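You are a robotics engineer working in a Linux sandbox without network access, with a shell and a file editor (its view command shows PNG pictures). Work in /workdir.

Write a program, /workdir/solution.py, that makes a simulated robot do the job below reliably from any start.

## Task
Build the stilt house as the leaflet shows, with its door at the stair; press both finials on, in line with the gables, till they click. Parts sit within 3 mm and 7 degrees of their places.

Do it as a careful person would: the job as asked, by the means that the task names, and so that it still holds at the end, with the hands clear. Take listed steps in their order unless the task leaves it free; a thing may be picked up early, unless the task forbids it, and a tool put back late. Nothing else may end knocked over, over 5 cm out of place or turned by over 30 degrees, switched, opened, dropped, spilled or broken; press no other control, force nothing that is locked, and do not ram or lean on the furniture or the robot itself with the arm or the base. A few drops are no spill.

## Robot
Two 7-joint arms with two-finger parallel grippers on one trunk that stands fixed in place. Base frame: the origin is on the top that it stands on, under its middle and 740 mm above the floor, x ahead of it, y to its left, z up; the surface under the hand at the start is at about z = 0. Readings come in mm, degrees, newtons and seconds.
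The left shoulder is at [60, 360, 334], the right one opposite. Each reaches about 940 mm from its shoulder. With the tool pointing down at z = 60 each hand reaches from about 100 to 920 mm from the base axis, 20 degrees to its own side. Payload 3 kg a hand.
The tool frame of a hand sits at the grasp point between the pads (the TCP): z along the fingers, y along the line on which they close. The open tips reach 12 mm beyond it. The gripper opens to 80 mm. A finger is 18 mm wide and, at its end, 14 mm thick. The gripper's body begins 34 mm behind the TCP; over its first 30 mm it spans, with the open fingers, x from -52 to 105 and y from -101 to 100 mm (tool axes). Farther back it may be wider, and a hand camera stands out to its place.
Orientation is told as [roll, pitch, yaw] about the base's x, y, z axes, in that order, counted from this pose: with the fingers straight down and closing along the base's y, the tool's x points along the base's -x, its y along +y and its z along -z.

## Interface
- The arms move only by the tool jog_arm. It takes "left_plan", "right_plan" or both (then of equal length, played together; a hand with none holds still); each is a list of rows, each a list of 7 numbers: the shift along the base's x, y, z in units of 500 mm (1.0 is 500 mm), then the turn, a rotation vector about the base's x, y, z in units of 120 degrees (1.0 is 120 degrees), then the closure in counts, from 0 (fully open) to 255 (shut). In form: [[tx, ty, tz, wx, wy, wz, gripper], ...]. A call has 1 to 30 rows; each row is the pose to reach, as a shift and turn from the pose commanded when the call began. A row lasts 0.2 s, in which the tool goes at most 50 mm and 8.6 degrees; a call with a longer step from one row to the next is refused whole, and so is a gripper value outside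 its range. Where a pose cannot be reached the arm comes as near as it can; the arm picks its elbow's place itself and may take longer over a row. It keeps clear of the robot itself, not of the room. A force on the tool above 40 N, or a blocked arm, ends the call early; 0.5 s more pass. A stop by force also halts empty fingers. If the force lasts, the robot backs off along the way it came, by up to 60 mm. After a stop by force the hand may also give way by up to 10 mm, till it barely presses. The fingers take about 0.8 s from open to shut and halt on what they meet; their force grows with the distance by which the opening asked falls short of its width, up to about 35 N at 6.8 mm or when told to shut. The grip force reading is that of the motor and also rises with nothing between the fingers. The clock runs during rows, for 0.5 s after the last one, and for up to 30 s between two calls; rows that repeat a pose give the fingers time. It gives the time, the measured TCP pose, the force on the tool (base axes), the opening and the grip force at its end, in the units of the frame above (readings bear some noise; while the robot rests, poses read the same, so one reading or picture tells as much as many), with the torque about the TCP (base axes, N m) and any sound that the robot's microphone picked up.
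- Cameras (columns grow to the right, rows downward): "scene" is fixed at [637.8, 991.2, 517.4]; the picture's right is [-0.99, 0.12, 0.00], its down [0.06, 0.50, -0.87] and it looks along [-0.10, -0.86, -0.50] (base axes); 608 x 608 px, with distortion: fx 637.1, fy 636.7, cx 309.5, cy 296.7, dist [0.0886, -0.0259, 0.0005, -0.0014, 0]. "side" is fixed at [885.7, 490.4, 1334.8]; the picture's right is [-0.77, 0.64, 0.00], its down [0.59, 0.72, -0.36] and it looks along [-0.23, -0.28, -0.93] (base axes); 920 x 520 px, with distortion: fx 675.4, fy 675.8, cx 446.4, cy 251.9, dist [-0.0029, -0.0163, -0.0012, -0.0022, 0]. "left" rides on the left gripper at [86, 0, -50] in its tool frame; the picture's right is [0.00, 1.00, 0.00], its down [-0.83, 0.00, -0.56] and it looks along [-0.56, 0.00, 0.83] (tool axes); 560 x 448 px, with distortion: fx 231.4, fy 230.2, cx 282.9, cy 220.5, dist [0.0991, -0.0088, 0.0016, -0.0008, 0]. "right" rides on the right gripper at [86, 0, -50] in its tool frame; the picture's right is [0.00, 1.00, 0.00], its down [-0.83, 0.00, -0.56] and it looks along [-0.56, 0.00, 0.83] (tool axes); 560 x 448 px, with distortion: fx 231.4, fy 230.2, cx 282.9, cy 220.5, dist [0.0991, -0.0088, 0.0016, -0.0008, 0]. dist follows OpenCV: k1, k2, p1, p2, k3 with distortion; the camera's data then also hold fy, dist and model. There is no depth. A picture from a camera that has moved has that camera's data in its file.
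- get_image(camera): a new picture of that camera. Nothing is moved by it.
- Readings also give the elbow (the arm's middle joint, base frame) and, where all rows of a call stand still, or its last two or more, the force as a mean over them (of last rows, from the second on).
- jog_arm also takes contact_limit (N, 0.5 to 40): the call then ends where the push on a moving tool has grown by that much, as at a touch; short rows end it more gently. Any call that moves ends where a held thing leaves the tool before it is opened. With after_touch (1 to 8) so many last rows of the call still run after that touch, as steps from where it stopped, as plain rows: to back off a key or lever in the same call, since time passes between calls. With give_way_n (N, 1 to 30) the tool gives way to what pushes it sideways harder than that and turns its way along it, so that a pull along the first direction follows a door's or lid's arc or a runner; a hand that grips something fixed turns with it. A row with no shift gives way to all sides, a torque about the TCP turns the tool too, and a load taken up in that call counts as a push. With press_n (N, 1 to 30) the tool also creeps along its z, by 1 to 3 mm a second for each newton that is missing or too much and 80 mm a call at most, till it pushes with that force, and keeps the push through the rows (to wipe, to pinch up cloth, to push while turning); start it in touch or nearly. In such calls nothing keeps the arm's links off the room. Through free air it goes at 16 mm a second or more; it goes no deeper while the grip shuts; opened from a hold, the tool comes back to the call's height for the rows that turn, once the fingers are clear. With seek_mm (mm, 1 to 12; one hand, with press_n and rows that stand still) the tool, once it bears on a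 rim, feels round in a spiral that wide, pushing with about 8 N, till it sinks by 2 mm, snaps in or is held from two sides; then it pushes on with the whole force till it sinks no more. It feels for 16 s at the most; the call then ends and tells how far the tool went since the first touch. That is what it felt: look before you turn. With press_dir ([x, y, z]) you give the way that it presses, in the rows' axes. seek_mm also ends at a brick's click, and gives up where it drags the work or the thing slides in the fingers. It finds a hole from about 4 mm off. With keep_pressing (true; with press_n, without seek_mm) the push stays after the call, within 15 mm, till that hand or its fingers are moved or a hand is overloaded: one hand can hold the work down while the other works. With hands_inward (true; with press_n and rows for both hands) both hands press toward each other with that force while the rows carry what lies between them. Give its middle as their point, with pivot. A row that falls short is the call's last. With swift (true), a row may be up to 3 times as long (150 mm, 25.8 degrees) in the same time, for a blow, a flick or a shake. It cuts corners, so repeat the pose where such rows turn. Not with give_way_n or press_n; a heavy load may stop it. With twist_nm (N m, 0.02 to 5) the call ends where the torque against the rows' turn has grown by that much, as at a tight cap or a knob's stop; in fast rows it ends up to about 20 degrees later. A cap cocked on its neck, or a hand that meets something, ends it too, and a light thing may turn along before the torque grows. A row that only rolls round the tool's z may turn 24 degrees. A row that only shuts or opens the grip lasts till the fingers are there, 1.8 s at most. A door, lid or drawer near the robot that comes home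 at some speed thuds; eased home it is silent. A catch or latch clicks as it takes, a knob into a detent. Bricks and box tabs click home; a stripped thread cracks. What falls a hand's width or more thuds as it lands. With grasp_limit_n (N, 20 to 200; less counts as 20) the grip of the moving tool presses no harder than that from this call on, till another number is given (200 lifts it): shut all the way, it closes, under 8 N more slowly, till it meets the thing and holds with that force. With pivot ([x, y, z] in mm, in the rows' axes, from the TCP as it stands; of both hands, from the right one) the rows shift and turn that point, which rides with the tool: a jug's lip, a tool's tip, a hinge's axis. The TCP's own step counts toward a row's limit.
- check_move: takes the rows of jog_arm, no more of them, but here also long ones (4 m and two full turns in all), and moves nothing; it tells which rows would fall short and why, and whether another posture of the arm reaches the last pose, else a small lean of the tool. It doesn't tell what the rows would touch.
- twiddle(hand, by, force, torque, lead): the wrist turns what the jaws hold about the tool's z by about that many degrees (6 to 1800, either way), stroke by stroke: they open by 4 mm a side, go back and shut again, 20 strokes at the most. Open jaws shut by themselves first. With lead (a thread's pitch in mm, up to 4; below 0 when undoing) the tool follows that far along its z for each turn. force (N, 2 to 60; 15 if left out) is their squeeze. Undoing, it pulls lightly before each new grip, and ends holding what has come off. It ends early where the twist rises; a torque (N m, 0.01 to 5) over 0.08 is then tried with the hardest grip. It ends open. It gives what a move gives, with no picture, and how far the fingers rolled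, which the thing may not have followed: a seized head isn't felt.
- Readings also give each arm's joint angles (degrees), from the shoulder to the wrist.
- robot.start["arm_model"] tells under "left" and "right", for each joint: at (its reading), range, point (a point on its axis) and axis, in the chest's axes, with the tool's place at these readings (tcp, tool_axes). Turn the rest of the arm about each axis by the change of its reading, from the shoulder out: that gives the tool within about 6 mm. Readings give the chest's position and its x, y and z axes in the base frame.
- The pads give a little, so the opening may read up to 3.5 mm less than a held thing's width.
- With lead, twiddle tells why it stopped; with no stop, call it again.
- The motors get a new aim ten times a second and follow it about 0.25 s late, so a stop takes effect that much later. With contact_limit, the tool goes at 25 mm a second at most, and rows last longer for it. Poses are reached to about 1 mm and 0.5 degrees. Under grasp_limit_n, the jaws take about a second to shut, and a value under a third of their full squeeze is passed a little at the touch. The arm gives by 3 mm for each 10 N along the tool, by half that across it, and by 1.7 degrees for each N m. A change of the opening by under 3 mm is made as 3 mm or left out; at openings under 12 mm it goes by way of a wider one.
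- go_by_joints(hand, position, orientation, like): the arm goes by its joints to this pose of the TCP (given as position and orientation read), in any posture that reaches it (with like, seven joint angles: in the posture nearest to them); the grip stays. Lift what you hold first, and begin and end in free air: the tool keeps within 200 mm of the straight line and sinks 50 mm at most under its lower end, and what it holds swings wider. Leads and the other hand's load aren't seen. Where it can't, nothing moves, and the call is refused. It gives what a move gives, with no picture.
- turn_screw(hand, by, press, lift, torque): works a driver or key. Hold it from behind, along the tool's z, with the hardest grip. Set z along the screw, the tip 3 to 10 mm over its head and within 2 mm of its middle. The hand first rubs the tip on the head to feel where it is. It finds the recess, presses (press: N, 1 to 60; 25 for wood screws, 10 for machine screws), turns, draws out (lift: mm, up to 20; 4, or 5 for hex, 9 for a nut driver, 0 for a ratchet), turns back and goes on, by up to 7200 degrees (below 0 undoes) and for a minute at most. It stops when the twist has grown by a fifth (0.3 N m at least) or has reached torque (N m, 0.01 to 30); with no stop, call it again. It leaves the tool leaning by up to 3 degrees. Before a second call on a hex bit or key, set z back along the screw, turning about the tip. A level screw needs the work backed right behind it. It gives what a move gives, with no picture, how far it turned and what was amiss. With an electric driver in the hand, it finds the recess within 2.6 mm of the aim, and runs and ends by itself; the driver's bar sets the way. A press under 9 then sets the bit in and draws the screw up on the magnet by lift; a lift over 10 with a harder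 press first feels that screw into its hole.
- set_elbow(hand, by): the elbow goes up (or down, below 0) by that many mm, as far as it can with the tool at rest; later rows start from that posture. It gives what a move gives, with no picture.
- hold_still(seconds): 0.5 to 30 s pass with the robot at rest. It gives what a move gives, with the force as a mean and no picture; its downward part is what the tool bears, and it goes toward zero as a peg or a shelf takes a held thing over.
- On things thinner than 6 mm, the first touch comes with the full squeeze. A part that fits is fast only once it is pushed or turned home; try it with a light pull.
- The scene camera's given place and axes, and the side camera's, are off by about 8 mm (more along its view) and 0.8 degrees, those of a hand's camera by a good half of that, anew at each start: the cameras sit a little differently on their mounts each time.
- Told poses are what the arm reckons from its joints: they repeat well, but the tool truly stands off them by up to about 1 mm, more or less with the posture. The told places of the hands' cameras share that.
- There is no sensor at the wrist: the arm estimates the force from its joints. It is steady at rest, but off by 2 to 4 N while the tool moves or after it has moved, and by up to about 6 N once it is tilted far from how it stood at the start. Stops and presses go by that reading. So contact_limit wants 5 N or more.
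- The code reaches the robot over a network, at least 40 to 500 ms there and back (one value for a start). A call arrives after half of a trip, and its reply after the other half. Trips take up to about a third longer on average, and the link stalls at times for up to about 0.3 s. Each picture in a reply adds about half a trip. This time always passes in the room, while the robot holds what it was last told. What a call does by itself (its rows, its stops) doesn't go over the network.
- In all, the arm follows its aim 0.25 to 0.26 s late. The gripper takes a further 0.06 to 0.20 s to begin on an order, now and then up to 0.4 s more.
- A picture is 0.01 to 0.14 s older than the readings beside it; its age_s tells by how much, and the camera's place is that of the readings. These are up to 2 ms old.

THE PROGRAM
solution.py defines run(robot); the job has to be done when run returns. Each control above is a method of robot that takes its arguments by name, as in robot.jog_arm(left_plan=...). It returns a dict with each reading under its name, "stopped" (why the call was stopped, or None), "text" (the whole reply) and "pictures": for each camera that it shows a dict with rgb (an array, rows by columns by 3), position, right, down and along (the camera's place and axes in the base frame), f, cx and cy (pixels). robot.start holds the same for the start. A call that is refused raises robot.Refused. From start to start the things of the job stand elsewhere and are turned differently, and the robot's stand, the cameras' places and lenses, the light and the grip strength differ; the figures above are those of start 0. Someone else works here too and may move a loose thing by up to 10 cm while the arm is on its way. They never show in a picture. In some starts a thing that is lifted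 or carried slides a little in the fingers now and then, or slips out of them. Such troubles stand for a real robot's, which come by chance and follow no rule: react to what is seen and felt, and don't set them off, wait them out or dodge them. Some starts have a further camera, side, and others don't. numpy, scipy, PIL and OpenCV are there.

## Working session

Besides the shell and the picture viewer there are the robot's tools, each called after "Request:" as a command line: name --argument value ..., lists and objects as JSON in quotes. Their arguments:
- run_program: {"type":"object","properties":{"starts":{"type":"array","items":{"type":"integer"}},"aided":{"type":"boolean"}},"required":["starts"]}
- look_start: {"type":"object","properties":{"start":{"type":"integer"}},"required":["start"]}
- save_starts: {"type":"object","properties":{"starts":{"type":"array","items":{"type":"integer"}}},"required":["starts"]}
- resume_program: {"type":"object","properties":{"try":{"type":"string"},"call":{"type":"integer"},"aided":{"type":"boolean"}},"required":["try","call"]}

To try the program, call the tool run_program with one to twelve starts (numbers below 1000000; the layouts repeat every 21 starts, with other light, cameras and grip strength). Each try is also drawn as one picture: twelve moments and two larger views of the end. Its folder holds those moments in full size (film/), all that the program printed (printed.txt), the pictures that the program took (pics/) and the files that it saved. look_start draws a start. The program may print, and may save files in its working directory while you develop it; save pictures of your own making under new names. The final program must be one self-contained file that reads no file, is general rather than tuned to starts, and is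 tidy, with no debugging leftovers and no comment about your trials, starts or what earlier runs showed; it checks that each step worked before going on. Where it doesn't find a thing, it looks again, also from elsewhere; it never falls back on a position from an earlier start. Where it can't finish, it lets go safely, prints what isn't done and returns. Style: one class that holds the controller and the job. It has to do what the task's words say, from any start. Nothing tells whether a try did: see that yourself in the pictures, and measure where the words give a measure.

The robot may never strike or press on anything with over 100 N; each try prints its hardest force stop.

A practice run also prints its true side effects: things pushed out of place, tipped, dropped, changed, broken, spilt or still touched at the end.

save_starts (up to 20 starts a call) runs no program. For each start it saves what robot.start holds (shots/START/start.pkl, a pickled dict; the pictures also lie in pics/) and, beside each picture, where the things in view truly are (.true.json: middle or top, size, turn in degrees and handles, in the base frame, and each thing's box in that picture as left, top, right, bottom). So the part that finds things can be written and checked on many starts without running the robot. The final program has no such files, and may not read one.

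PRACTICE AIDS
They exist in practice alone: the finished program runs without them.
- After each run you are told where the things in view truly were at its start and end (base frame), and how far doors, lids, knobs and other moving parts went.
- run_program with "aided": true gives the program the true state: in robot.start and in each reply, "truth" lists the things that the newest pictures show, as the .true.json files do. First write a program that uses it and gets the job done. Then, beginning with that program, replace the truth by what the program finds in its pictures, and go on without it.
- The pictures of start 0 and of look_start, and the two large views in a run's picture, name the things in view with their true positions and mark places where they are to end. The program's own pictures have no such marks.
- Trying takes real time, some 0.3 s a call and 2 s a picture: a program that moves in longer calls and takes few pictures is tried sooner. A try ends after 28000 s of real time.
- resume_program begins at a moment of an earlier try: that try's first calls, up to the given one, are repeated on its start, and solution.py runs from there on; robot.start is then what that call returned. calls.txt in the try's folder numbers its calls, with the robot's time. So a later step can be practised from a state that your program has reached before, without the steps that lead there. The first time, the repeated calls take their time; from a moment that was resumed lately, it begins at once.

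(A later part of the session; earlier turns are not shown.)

```bash
cd /workdir; cat > /tmp/m.py <<'E'
RESUME='/workdir/runs/021_start81/cp_302.pkl'
def MAIN(s):
    a=s.arms['left']; print('joints',a.joints,loud=True)
    goal=s.posture_for(a,a.tool); print('goal',goal,loud=True)
    turn = Rotation.from_matrix((a.told @ s.TOOL_DOWN)[:3, :3])
    def go(j):
        try:
            r=s.robot.go_by_joints(hand='left',position=a.told[:3,3].tolist(),orientation=turn.as_euler('xyz',degrees=True).tolist(),like=j.tolist()); s.note_readings(r); print('ok',j,a.joints,r['clock'],loud=True); return True
        except s.robot.Refused as e: print('refused',j,e,loud=True)
    go(np.array([46.,17,-4,114,-14,63,-100]))
    start=a.joints
    if abs(a.joints[0])>60 and not go(goal):
        for k in (1,2,3,4): go(start+(goal-start)*k/4)
E
dev/build.sh dev /tmp/m.py; grep -n "" runs/021_start81/calls.txt | sed -n 300,312p | cut -c1-200
```

```text
300:300 476.7 s jog_arm
301:301 477.7 s jog_arm
302:302 479.4 s jog_arm
303:303 481.3 s jog_arm
304:304 482.4 s jog_arm
305:305 485.1 s jog_arm
306:306 487.3 s jog_arm
307:307 490.0 s jog_arm
308:308 492.1 s jog_arm
309:309 494.8 s jog_arm
310:310 497.2 s jog_arm
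311:311 500.0 s jog_arm
312:312 502.5 s jog_arm
```

Request:
resume_program --try "021_start81" --call 302

```text
start 81: the program ran to its end; ended at 482 s after 9 calls; force stops 0; side effects: hut steps is still touched; picture: runs/022_start81/film.png
truly, at the start (base frame, mm): garden board middle [486.0, 65.0, 9.0], turned 3.0 degrees; stilt middle [592.0, -245.0, 42.0], turned 90.0 degrees; stilt middle [544.0, -245.0, 42.0], turned 90.0 degrees; stilt middle [496.0, -245.0, 42.0], turned 90.0 degrees; stilt middle [448.0, -245.0, 42.0], turned 90.0 degrees; house floor middle [541.0, 288.0, 18.0], turned -34.0 degrees; window wall middle [558.0, -110.0, 37.0], turned 90.0 degrees; door wall middle [613.0, -110.0, 37.0], turned 90.0 degrees; gable middle [503.0, -110.0, 58.0], turned 90.0 degrees; gable middle [448.0, -110.0, 58.0], turned 90.0 degrees; tiled stair middle [482.0, 536.0, 29.0], turned -102.0 degrees; model jar middle [407.0, 294.0, 17.0], turned 41.0 degrees; house roof middle [624.0, 500.0, 45.0], turned -65.0 degrees; crossed finial middle [337.0, 382.0, 8.0], turned -103.0 degrees; crossed finial middle [260.0, 453.0, 8.0], turned -148.0 degrees; leaflet middle [265.0, 39.0, 133.0], turned 91.0 degrees
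truly, at the end (base frame, mm): garden board middle [486.0, 65.0, 9.0], turned 3.0 degrees; stilt middle [440.0, 107.0, 42.0], turned 93.0 degrees; stilt middle [528.0, 112.0, 42.0], turned 94.0 degrees; stilt middle [443.0, 65.0, 42.0], turned 3.0 degrees; stilt middle [530.0, 70.0, 42.0], turned -177.0 degrees; house floor middle [486.0, 88.0, 84.0], turned 3.0 degrees; window wall middle [483.0, 123.0, 95.0], turned -177.0 degrees; door wall middle [488.0, 53.0, 95.0], turned 3.0 degrees; gable middle [426.0, 85.0, 116.0], turned 93.0 degrees; gable middle [545.0, 92.0, 116.0], turned 93.0 degrees; tiled stair middle [515.0, 208.0, 229.0], turned -59.0 degrees; model jar middle [537.0, 6.0, 30.0], turned -117.0 degrees; house roof middle [624.0, 500.0, 45.0], turned -65.0 degrees; crossed finial middle [337.0, 382.0, 8.0], turned -103.0 degrees; crossed finial middle [260.0, 453.0, 8.0], turned -148.0 degrees; leaflet middle [265.0, 39.0, 133.0], turned 91.0 degrees
joints [ -98.6    6.9  116.3  136.9   -8.5   46.4 -124.9]
goal [  17.4   -3.1    0.   137.1    0.1   45.9 -131.2]
refused [  46.   17.   -4.  114.  -14.   63. -100.] it found no way there; nothing moved
refused [  17.4   -3.1    0.   137.1    0.1   45.9 -131.2] it found no way there; nothing moved
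ok [ -69.6    4.4   87.2  137.    -6.4   46.3 -126.5] [ -92.4    8.7  110.2  136.8  -11.2   46.7 -122.9] 481.4
refused [ -40.6    1.9   58.2  137.    -4.2   46.2 -128.1] it found no way there; nothing moved
refused [ -11.6   -0.6   29.1  137.1   -2.1   46.1 -129.6] it found no way there; nothing moved
refused [  17.4   -3.1    0.   137.1    0.1   45.9 -131.2] it found no way there; nothing moved
END clock 481 cpu 1 real 6 calls 4
MISHAPS [] OPEN []
```

```bash
cd /workdir/dev; cat > /tmp/t2.py <<'E'
import sys; sys.path.insert(0,'/workdir/dev')
from rp import *
b=from_cp('/workdir/runs/021_start81/cp_302.pkl')
a=b.arms['left']
def sag(a,j0,j1):
    P=np.array([b.chain(a,j)[0][:3,3] for j in np.linspace(j0,j1,21)]); return round(min(P[0,2],P[-1,2])-P[:,2].min(),1), norm(P-P[0],axis=1).max().round()
print(sag(a,a.joints,np.array([17.4,-3.1,0,137.1,0.1,45.9,-131.2])))
acc=b.way_in(a.load,b.home(b.seats[10])); legs=b.route(a,acc.top); print([len(l) for l in legs],legs[0][-1].joints,legs[1][0].joints,sag(a,legs[0][-1].joints,legs[1][0].joints))
out=[]
for run in sorted(glob.glob('/workdir/runs/02[01]_*')):
    run,R,SN=records(run); last={}
    for name,kw,rep in R:
        if name=='go_by_joints':
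            h=kw['hand']; j1=np.array(rep[h+'_joint angles']); out.append((*sag(b.arms[h],last[h],j1),abs(j1-last[h]).max().round(),abs(j1-kw['like']).max().round()))
        if 'left_joint angles' in rep: last={h:np.array(rep[h+'_joint angles']) for h in b.arms}
out=np.array(out); print(len(out)); print(out[np.argsort(-out[:,0])][:12].tolist()); print(out[np.argsort(-out[:,2])][:12].tolist());print(out[np.argsort(-out[:,3])][:8].tolist())
E
python /tmp/t2.py
```

```text
(np.float64(34.6), np.float64(36.0))
[4, 14] [ -98.6    6.9  116.3  136.9   -8.5   46.4 -124.9] [  31.77   -3.37  -14.2   137.31   -0.79   45.66 -130.48] (np.float64(36.7), np.float64(38.0))
458
[[102.1, 116.0, 126.0, 1.0], [97.3, 103.0, 133.0, 3.0], [80.4, 89.0, 59.0, 0.0], [75.1, 84.0, 60.0, 1.0], [72.5, 79.0, 117.0, 3.0], [64.7, 72.0, 132.0, 6.0], [63.2, 66.0, 111.0, 14.0], [47.5, 52.0, 50.0, 1.0], [46.9, 55.0, 60.0, 0.0], [46.6, 52.0, 63.0, 1.0], [45.1, 49.0, 63.0, 1.0], [39.8, 46.0, 49.0, 1.0]]
[[97.3, 103.0, 133.0, 3.0], [64.7, 72.0, 132.0, 6.0], [102.1, 116.0, 126.0, 1.0], [0.0, 115.0, 124.0, 1.0], [72.5, 79.0, 117.0, 3.0], [63.2, 66.0, 111.0, 14.0], [0.0, 106.0, 111.0, 2.0], [0.0, 67.0, 94.0, 4.0], [0.0, 108.0, 91.0, 2.0], [0.0, 31.0, 84.0, 10.0], [0.0, 17.0, 84.0, 3.0], [0.0, 18.0, 80.0, 3.0]]
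[[0.0, 0.0, 0.0, 68.0], [0.0, 0.0, 0.0, 36.0], [0.0, 1.0, 0.0, 36.0], [0.2, 1.0, 26.0, 28.0], [0.1, 1.0, 26.0, 27.0], [0.0, 0.0, 0.0, 24.0], [0.0, 0.0, 0.0, 23.0], [0.0, 1.0, 0.0, 21.0]]
```

```bash
cd /workdir; cat > /tmp/m.py <<'E'
RESUME='/workdir/runs/021_start81/cp_302.pkl'
def MAIN(s):
    a=s.arms['left']; home=a.tool
    def go():
        j=s.posture_for(a,a.tool); j0=a.joints
        turn = Rotation.from_matrix((a.told @ s.TOOL_DOWN)[:3, :3])
        try:
            r=s.robot.go_by_joints(hand='left',position=a.told[:3,3].tolist(),orientation=turn.as_euler('xyz',degrees=True).tolist(),like=j.tolist()); s.note_readings(r); print('ok',j0,j,a.joints,r['clock'],loud=True); return True
        except s.robot.Refused as e: print('refused',a.tool[:3,3],j0,j,loud=True)
    for sh in ((0,0,0),(0,0,70),(0,0,140),(-40,60,140),(30,0,70),(60,0,70),(120,0,70)):
        s.glide(a,s.moved(home,sh))
        if go(): break
E
dev/build.sh dev /tmp/m.py
```

```text
(no output)
```

Request:
resume_program --try "021_start81" --call 302

```text
start 81: the program ran to its end; ended at 489 s after 11 calls; force stops 0; side effects: hut steps is still touched; picture: runs/023_start81/film.png
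truly, at the start (base frame, mm): garden board middle [486.0, 65.0, 9.0], turned 3.0 degrees; stilt middle [592.0, -245.0, 42.0], turned 90.0 degrees; stilt middle [544.0, -245.0, 42.0], turned 90.0 degrees; stilt middle [496.0, -245.0, 42.0], turned 90.0 degrees; stilt middle [448.0, -245.0, 42.0], turned 90.0 degrees; house floor middle [541.0, 288.0, 18.0], turned -34.0 degrees; window wall middle [558.0, -110.0, 37.0], turned 90.0 degrees; door wall middle [613.0, -110.0, 37.0], turned 90.0 degrees; gable middle [503.0, -110.0, 58.0], turned 90.0 degrees; gable middle [448.0, -110.0, 58.0], turned 90.0 degrees; tiled stair middle [482.0, 536.0, 29.0], turned -102.0 degrees; model jar middle [407.0, 294.0, 17.0], turned 41.0 degrees; house roof middle [624.0, 500.0, 45.0], turned -65.0 degrees; crossed finial middle [337.0, 382.0, 8.0], turned -103.0 degrees; crossed finial middle [260.0, 453.0, 8.0], turned -148.0 degrees; leaflet middle [265.0, 39.0, 133.0], turned 91.0 degrees
truly, at the end (base frame, mm): garden board middle [486.0, 65.0, 9.0], turned 3.0 degrees; stilt middle [440.0, 107.0, 42.0], turned 93.0 degrees; stilt middle [528.0, 112.0, 42.0], turned 94.0 degrees; stilt middle [443.0, 65.0, 42.0], turned 3.0 degrees; stilt middle [530.0, 70.0, 42.0], turned -177.0 degrees; house floor middle [486.0, 88.0, 84.0], turned 3.0 degrees; window wall middle [483.0, 123.0, 95.0], turned -177.0 degrees; door wall middle [488.0, 53.0, 95.0], turned 3.0 degrees; gable middle [426.0, 85.0, 116.0], turned 93.0 degrees; gable middle [545.0, 92.0, 116.0], turned 93.0 degrees; tiled stair middle [475.0, 267.0, 369.0], turned -58.0 degrees; model jar middle [537.0, 6.0, 30.0], turned -117.0 degrees; house roof middle [624.0, 500.0, 45.0], turned -65.0 degrees;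 crossed finial middle [337.0, 382.0, 8.0], turned -103.0 degrees; crossed finial middle [260.0, 453.0, 8.0], turned -148.0 degrees; leaflet middle [265.0, 39.0, 133.0], turned 91.0 degrees
refused [524.7 213.7 239.9] [ -98.6    6.9  116.3  136.9   -8.5   46.4 -124.9] [  17.4   -3.1    0.   137.1    0.1   45.9 -131.2]
refused [524.9 213.6 310.6] [-102.7   16.6  122.8  131.6  -16.3   58.6 -118.6] [  17.4   -9.     0.   132.2    0.1   56.7 -131.2]
refused [524.8 214.3 379.8] [-104.1   21.3  127.4  124.6  -18.    69.6 -116.9] [  17.4  -12.3   -0.   125.2   -0.    67.1 -131.2]
ok [-112.8   34.1  132.6  133.2  -25.5   73.  -115.5] [  11.5  -22.    -0.   134.6    0.    67.3 -137.1] [  12.3  -22.    -0.6  134.6   -0.2   67.1 -136.7] 489.3
END clock 489 cpu 1 real 13 calls 8
MISHAPS [] OPEN []
```

```bash
cd /workdir/dev; cat > /tmp/e1.py <<'E'
import sys; sys.path.insert(0,'/workdir/dev')
from ed import *
# refused posture changes
sub('p4_','''        except self.robot.Refused:
            return False''','''        except self.robot.Refused:
            arm.vain.append(arm.tool)
            return False''')
sub('p7_','''        return stance.tool[2, 3] > 160
''','''        return stance.tool[2, 3] > 160 and all(norm((stance.tool - vain)[:, 3]) > 80 for vain in stance.vain[-4:])
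''')
# false slides
sub('p0_','"grey": (-60, 300, 0, 0.16, 2)','"grey": (-60, 300, 0, 0.23, 2)')
sub('p6_','''            merit = self.merit(thing, views)
            tried.append''','''            merit = self.merit(thing, views) if self.may_hold(thing) else 0
            tried.append''')
sub('p6_','''    def find(self, kind''','''    def may_hold(self, thing):
        """Whether a part, if a hand has it, lies between the pads and does not reach into the hand."""
        if not (arm := self.holder(thing)):
            return True
        boxes = self.hand_boxes(arm.width)
        return (self.box_gap(boxes[:2], arm.tool, [thing]) < 3
                and self.box_gap(boxes[4:] + ((3,), (-3,)), arm.tool, [thing]) > 0)

    def find(self, kind''')
sub('p6_','''        poses = poses[norm(places[:, :2] - near[0][:2], axis=1) < near[1] if near else self.on_table(places)]
''','''        poses = poses[self.on_table(places) & (not near or norm(places[:, :2] - near[0][:2], axis=1) < near[1])]
''')
sub('p91','''        plain = self.search_load(arm, views, slack) > self.LEAST_MERIT
''','''        merit = self.search_load(arm, views, slack)
        plain = merit > self.LEAST_MERIT + 0.1 * (self.travelled(load, start) > 10)
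''')
# a part that has left the fingers
method('p90','miss','''
    def landed(self, thing):
        """The pose of a part that has sunk straight down onto what is below it."""
        points = self.carry(thing.pose, thing.shape.cloud.T[::4])
        shares = self.free_share(self.middle(thing) + (0, 0, 1e4), points * (1, 1, 0), self.standing(thing))
        return self.raised(thing.pose, -max(0, (points[:, 2] - np.maximum(0, 1e4 * (1 - shares))).min()))

    def miss(self, thing):
        if self.holder(thing):
            self.holder(thing).load = None
            thing.pose = self.landed(thing)
        self.things = self.without(self.things, [thing])
        self.missing.append(thing)
        thing.seat, thing.astray = None, True
''')
method('p90','best_place','''
    def best_place(self, thing, views, distance):
        """Where the views best show a missing part, with the merit.

        It may be where it was, in a seat close by, shifted on the table, or fallen over.
        """
        near, found = (self.middle(thing), distance), []
        seats = [seat for seat in self.seats if seat.kind == thing.kind and not self.occupant(seat)
                 and norm((self.home(seat) - thing.pose)[:2, 3]) < 12]
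        seated = [min(self.goals(seat), key=lambda goal: abs(self.twist(goal, thing.pose))) for seat in seats]
        for pose in [thing.pose] + seated:
            same = self.changed(thing, pose=pose)
            found.append((same, self.search_about(same, views, pose, self.spread(2, 4), self.spread(1.5, 2))))
        rests = np.array([self.first_rests(thing.kind)[0], thing.pose])
        for level in (True, False):
            if max(merit for _, merit in found) < 0.6:
                found.append(self.find(thing.kind, views, rests, near, level))
            rests = self.fallen_rests(thing.shape)
        return max(found, key=lambda each: each[1])
''')
sub('p90','''        place, views = np.append(self.middle(thing)[:2], 40), []
''','''        place, views = np.append(self.middle(thing)[:2], max(40, 0.6 * self.middle(thing)[2])), []
''')
# setting a part down
sub('p8_','''    def plan_aside(self, thing, rest, suits=lambda: True):
        """A move that lays a part in a rest at a free spot where it suits; or None."""
        known = {}
        for spot in self.free_spots(thing):
            poses = self.lying_poses(thing, spot, rest)
''','''    def plan_aside(self, thing, rest, suits=lambda: True, height=0):
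        """A move that lays a part in a rest at a free spot where it suits; or None."""
        known = {}
        for spot in self.free_spots(thing):
            poses = [self.raised(pose, height) for pose in self.lying_poses(thing, spot, rest)]
''')
method('p92','make_way','''
    def set_down(self, arm):
        """Frees a hand. Its part is laid down as it was laid out if that can be done, or else as it hangs."""
        thing = arm.load
        if plan := self.plan_aside(thing, self.first_rests(thing.kind)[0]):
            self.put_down(plan)
            return
        for height in (0, 10, 25):
            if plan := self.plan_aside(thing, self.TOOL_DOWN @ arm.grasp, height=height):
                self.put_down(plan)
                self.lose(thing, "had to be laid down as it hung")
        raise RuntimeError(f"there is no room for the {thing.kind}")

    def make_way(self, thing, goals):
        """Does one thing toward bringing a part to a goal, if one hand cannot do that at once."""
        holder = self.holder(thing)
        if (holder or thing.astray) and (plan := self.plan_pass(thing, goals)):
            self.pass_on(thing, plan)
        elif plan := self.plan_regrip(thing, goals):
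            self.lay_aside(thing, plan)
        elif holder:
            self.set_down(holder)
        elif thing.astray and (plan := self.plan_aside(thing, thing.pose)):
            self.lay_aside(thing, plan)
        elif not self.clear_neighbour(thing, goals):
            if not (plan := self.plan_pass(thing, goals)):
                return False
            self.pass_on(thing, plan)
        return True
''')
sub('p92','''        seat.mishaps += 3
        self.lose(things[0], "cannot be gripped")
''','''        seat.mishaps += 3
        self.empty_hands()
        self.lose(things[0], "cannot be gripped")
''')
sub('p92','''        try:
            if self.occupant(seat):''','''        try:
            if seat.mishaps % 3 == 2:
                self.empty_hands()
            if self.occupant(seat):''')
method('p92','clear_hands','''
    def clear_hands(self):
        """Sets down what a hand still holds, and takes both hands away."""
        for _ in range(3):
            with contextlib.suppress(RuntimeError, self.robot.Refused):
                self.empty_hands()
        for arm in self.arms.values():
            with contextlib.suppress(RuntimeError, self.robot.Refused):
                self.back_off(arm)
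                self.park(arm)
''')
sub('p92','''    def make_way(self''','''    def empty_hands(self):
        for arm in self.arms.values():
            if arm.load:
                self.set_down(arm)

    def make_way(self''')
sub('/workdir/dev/harness.py','''            rep = getattr(s.r, name)(**kw); s.n += 1;''','''            try: rep = getattr(s.r, name)(**kw)
            except s.Refused as e: print(f'   [{s.n}] REFUSED {name} {str(e)[:100]}'); raise
            s.n += 1;''')
E
python /tmp/e1.py
cat > disc.py <<'E'
"""disc.py kind runs..: finds a kind again in the first views of recorded tries"""
from rp import *
def one(run):
    run,R,SN=records(run); cps=sorted(glob.glob(run+'/cp_*.pkl'),key=lambda f:int(f.split('_')[-1][:-4]))
    st=pickle.load(open(cps[0],'rb')); b=from_state(st,st['start']); b.missing=[]
    for a in b.arms.values(): a.sightings=[]
    n=[i for i,r in enumerate(R) if r[0]=='get_image'][:8]; V=[v for v in views_between(b,R,0,n[-1]).values() if v.arm.name=='left']
    t=b.of_kind(KIND_)[0]; b.things=b.without(b.things,[t]); f,m=b.find(KIND_,V,b.first_rests(KIND_)); e=norm(b.middle(f)-b.middle(t)),norm((f.pose-t.pose)[:3,:3])
    b.things.append(t); _,m2=b.find(KIND_,V,b.first_rests(KIND_))
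    return f'{run[-6:]} {m:.2f}/{m2:.2f}'+(' WRONG' if e[0]>5 or e[1]>0.3 else '')
KIND_=sys.argv[1]
from multiprocessing import Pool
with Pool(2) as p: print('; '.join(p.map(one,sum([sorted(glob.glob(f'/workdir/runs/{r}_*')) for r in sys.argv[2:]],[]))))
E
python disc.py stair 019 020 021; mkdir -p /tmp/old; cp ../src/*.py /tmp/old; sed -i 's/0, 0.23, 2)/0, 0.16, 2)/' /tmp/old/p0_head.py; SRC=/tmp/old python disc.py stair 019 020 021
```

```text
tart10 0.80/0.44; tart13 0.55/0.30 WRONG; tart10 0.83/0.36; tart11 0.69/0.30; tart13 0.71/0.28; tart14 0.66/0.38; tart18 0.75/0.56; tart19 0.73/0.32; tart20 0.73/0.49; start6 0.81/0.31; tart64 0.76/0.00; tart66 0.81/0.32; tart69 0.73/0.41; tart73 0.76/0.35; tart74 0.70/0.57; tart75 0.73/0.54; tart81 0.84/0.39; tart82 0.81/0.34
tart10 0.80/0.34; tart13 0.76/0.00; tart10 0.82/0.00; tart11 0.69/0.00; tart13 0.71/0.00; tart14 0.66/0.00; tart18 0.75/0.00; tart19 0.73/0.30; tart20 0.73/0.00; start6 0.81/0.00; tart64 0.75/0.00; tart66 0.81/0.00; tart69 0.72/0.00; tart73 0.76/0.20; tart74 0.70/0.00; tart75 0.73/0.00; tart81 0.84/0.00; tart82 0.81/0.00
```

```bash
cd /workdir/dev; cat > /tmp/e1.py <<'E'
import sys; sys.path.insert(0,'/workdir/dev')
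from ed import *
sub('p0_','"grey": (-60, 300, 0, 0.23, 2)','"grey": (-60, 300, 0, 0.16, 2)')
sub('p6_','''            smooth = cv2''','''            green_light = uniform_filter(np.float32(tints[self.COLOURS.index("green")]), 71) > 0.08
            tints[self.COLOURS.index("grey")] |= green_light & (saturation < 0.24)
            smooth = cv2''')
E
python /tmp/e1.py; python disc.py stair 019 020 021; python loadset.py 19 >/dev/null; sed -i "s/^BAD={/BAD={('021_start66',343)}|{/" lb.py; cat > /tmp/t3.py <<'E'
import sys; sys.path.insert(0,'/workdir/dev')
from rp import *
run,R,SN=records('021_start66')
s=[s for s in SN if s[2]['call']==343 and s[1]=='both_views'][0]
b,V,T=snap(R,s); b.missing=[]; a=b.arms['left']; g=a.grasp
print(b.merit(a.load,V), b.measure_load(a,V), b.merit(a.load,V))
E
python /tmp/t3.py
```

```text
tart10 0.80/0.00; tart13 0.76/0.00; tart10 0.82/0.00; tart11 0.69/0.00; tart13 0.71/0.00; tart14 0.66/0.00; tart18 0.75/0.26; tart19 0.73/0.30; tart20 0.73/0.00; start6 0.81/0.00; tart64 0.75/0.00; tart66 0.81/0.00; tart69 0.72/0.00; tart73 0.76/0.28; tart74 0.70/0.00; tart75 0.73/0.00; tart81 0.84/0.00; tart82 0.81/0.00
0.6947184601736464 (np.True_, np.float64(0.31382103016226687)) 0.7711154322220047
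```

```bash
cd /workdir/dev; python - <<'E'
from ed import *
sub('/workdir/dev/rp.py',"maps=None,image=cv2.Gauss","maps=None,focus=np.array([pic['f'],pic['fy']]),centre=np.array([pic['cx'],pic['cy']]),image=cv2.Gauss")
E
timeout 560 python lb.py 5 0 1
```

```text
mode 0 n 97 wrong 11 cpu 0.92
  door wall 4 [0.35 0.45 0.72] | 75:218 s0 m0.55 e22; 1
  finial 10 [0.59 0.65 0.72] | 0
  floor 5 [0.7  0.71 0.73] | 0
  gable 13 [0.45 0.48 0.68] | 69:212 s0 m0.50 e3; 1
  jar 4 [0.46 0.46 0.47] | 64:271 s0 m0.45 e8; 66:307 s0 m0.51 e7; 69:267 s0 m0.41 e5; 73:283 s0 m0.47 e3; 74:275 s0 m0.48 e3; 81:259 s0 m0.49 e7; 6
  roof 9 [0.63 0.64 0.69] | 0
  stair 3 [0.69 0.7  0.74] | 69:306 s0 m0.52 e14; 1
  stilt 32 [0.58 0.65 0.71] | 81:75 s0 m0.57 e8; 1
  window wall 6 [0.65 0.66 0.72] | 82:176 s0 m0.58 e19; 1
mode 1 n 97 wrong 17 cpu 1.46
  door wall 3 [0.65 0.68 0.77] | 14:199 s30 m0.36 e36; 75:218 s4 m0.54 e22; 2
  finial 9 [0.59 0.64 0.72] | 73:435 s6 m0.81 e3; 1
  floor 5 [0.7  0.7  0.73] | 0
  gable 11 [0.53 0.6  0.69] | 10:208 s23 m0.47 e26; 14:270 s31 m0.56 e3; 69:212 s3 m0.50 e3; 3
  jar 3 [0.47 0.47 0.47] | 11:264 s13 m0.36 e13; 64:271 s6 m0.46 e7; 66:307 s10 m0.37 e11; 69:267 s6 m0.42 e6; 73:283 s4 m0.48 e4; 74:275 s10 m0.39 e7; 81:259 s4 m0.48 e7; 7
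  roof 9 [0.61 0.62 0.71] | 0
  stair 2 [0.61 0.62 0.68] | 18:289 s16 m0.57 e6; 69:306 s20 m0.57 e8; 2
  stilt 32 [0.62 0.67 0.72] | 81:75 s9 m0.55 e8; 1
  window wall 6 [0.65 0.66 0.72] | 82:176 s28 m0.58 e19; 1
```

```bash
cd /workdir/dev; cat > /tmp/t3.py <<'E'
import sys; sys.path.insert(0,'/workdir/dev')
from lb import *
for r,c in (('81',75),('75',218),('64',271),('69',306)):
    e=get('start'+r,c); b,V,t=load(e); a=b.holder(t); p0=t.pose; t.pose=e['final']; bx=b.hand_boxes(a.width)
    print(r,c,t.kind,'%.2f'%b.merit(t,V),b.may_hold(t),a.width,b.box_gap(bx[:2],a.tool,[t]),b.box_gap(bx[4:]+((3,),(-3,)),a.tool,[t]),b.travelled(t,p0))
E
python /tmp/t3.py
```

```text
81 75 stilt 0.31 True 12 0.0 22.355827 8.320976183768774
75 218 door wall 0.28 True 5 0.0 25.0 22.27123056167652
64 271 jar 0.20 True 28.9 0.0 25.0 8.512103742157523
69 306 stair 0.26 True 32 0.0 25.0 7.4437803418438975
```

```bash
cd /workdir/dev; sed -i 's/SN\[k:k+30\]/SN[k:k+120]/' loadset.py; python loadset.py 19 >/dev/null; timeout 560 python lb.py 4 0 1
```

```text
mode 0 n 122 wrong 0 cpu 0.79
  door wall 8 [0.43 0.5  0.61] | 0
  finial 13 [0.63 0.63 0.71] | 0
  floor 8 [0.7  0.74 0.8 ] | 0
  gable 18 [0.46 0.48 0.64] | 0
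  jar 6 [0.46 0.47 0.51] | 0
  roof 7 [0.63 0.64 0.68] | 0
  stair 12 [0.48 0.56 0.7 ] | 0
  stilt 42 [0.59 0.65 0.72] | 0
  window wall 8 [0.55 0.59 0.75] | 0
mode 1 n 122 wrong 9 cpu 1.44
  door wall 7 [0.54 0.55 0.62] | 14:202 s7 m0.42 e8; 1
  finial 11 [0.63 0.67 0.71] | 73:435 s6 m0.81 e3; 75:376 s10 m0.52 e4; 2
  floor 8 [0.7  0.75 0.79] | 0
  gable 14 [0.51 0.55 0.7 ] | 14:270 s31 m0.56 e3; t6:234 s17 m0.34 e22; 69:204 s9 m0.41 e6; 69:232 s30 m0.26 e33; 4
  jar 6 [0.37 0.42 0.49] | 0
  roof 7 [0.63 0.64 0.67] | 0
  stair 11 [0.51 0.57 0.71] | 20:344 s17 m0.51 e6; 1
  stilt 41 [0.6  0.67 0.72] | 64:92 s11 m0.61 e3; 1
  window wall 8 [0.6  0.6  0.76] | 0
```

```bash
cd /workdir; dev/build.sh dev ""
```

```text
(no output)
```

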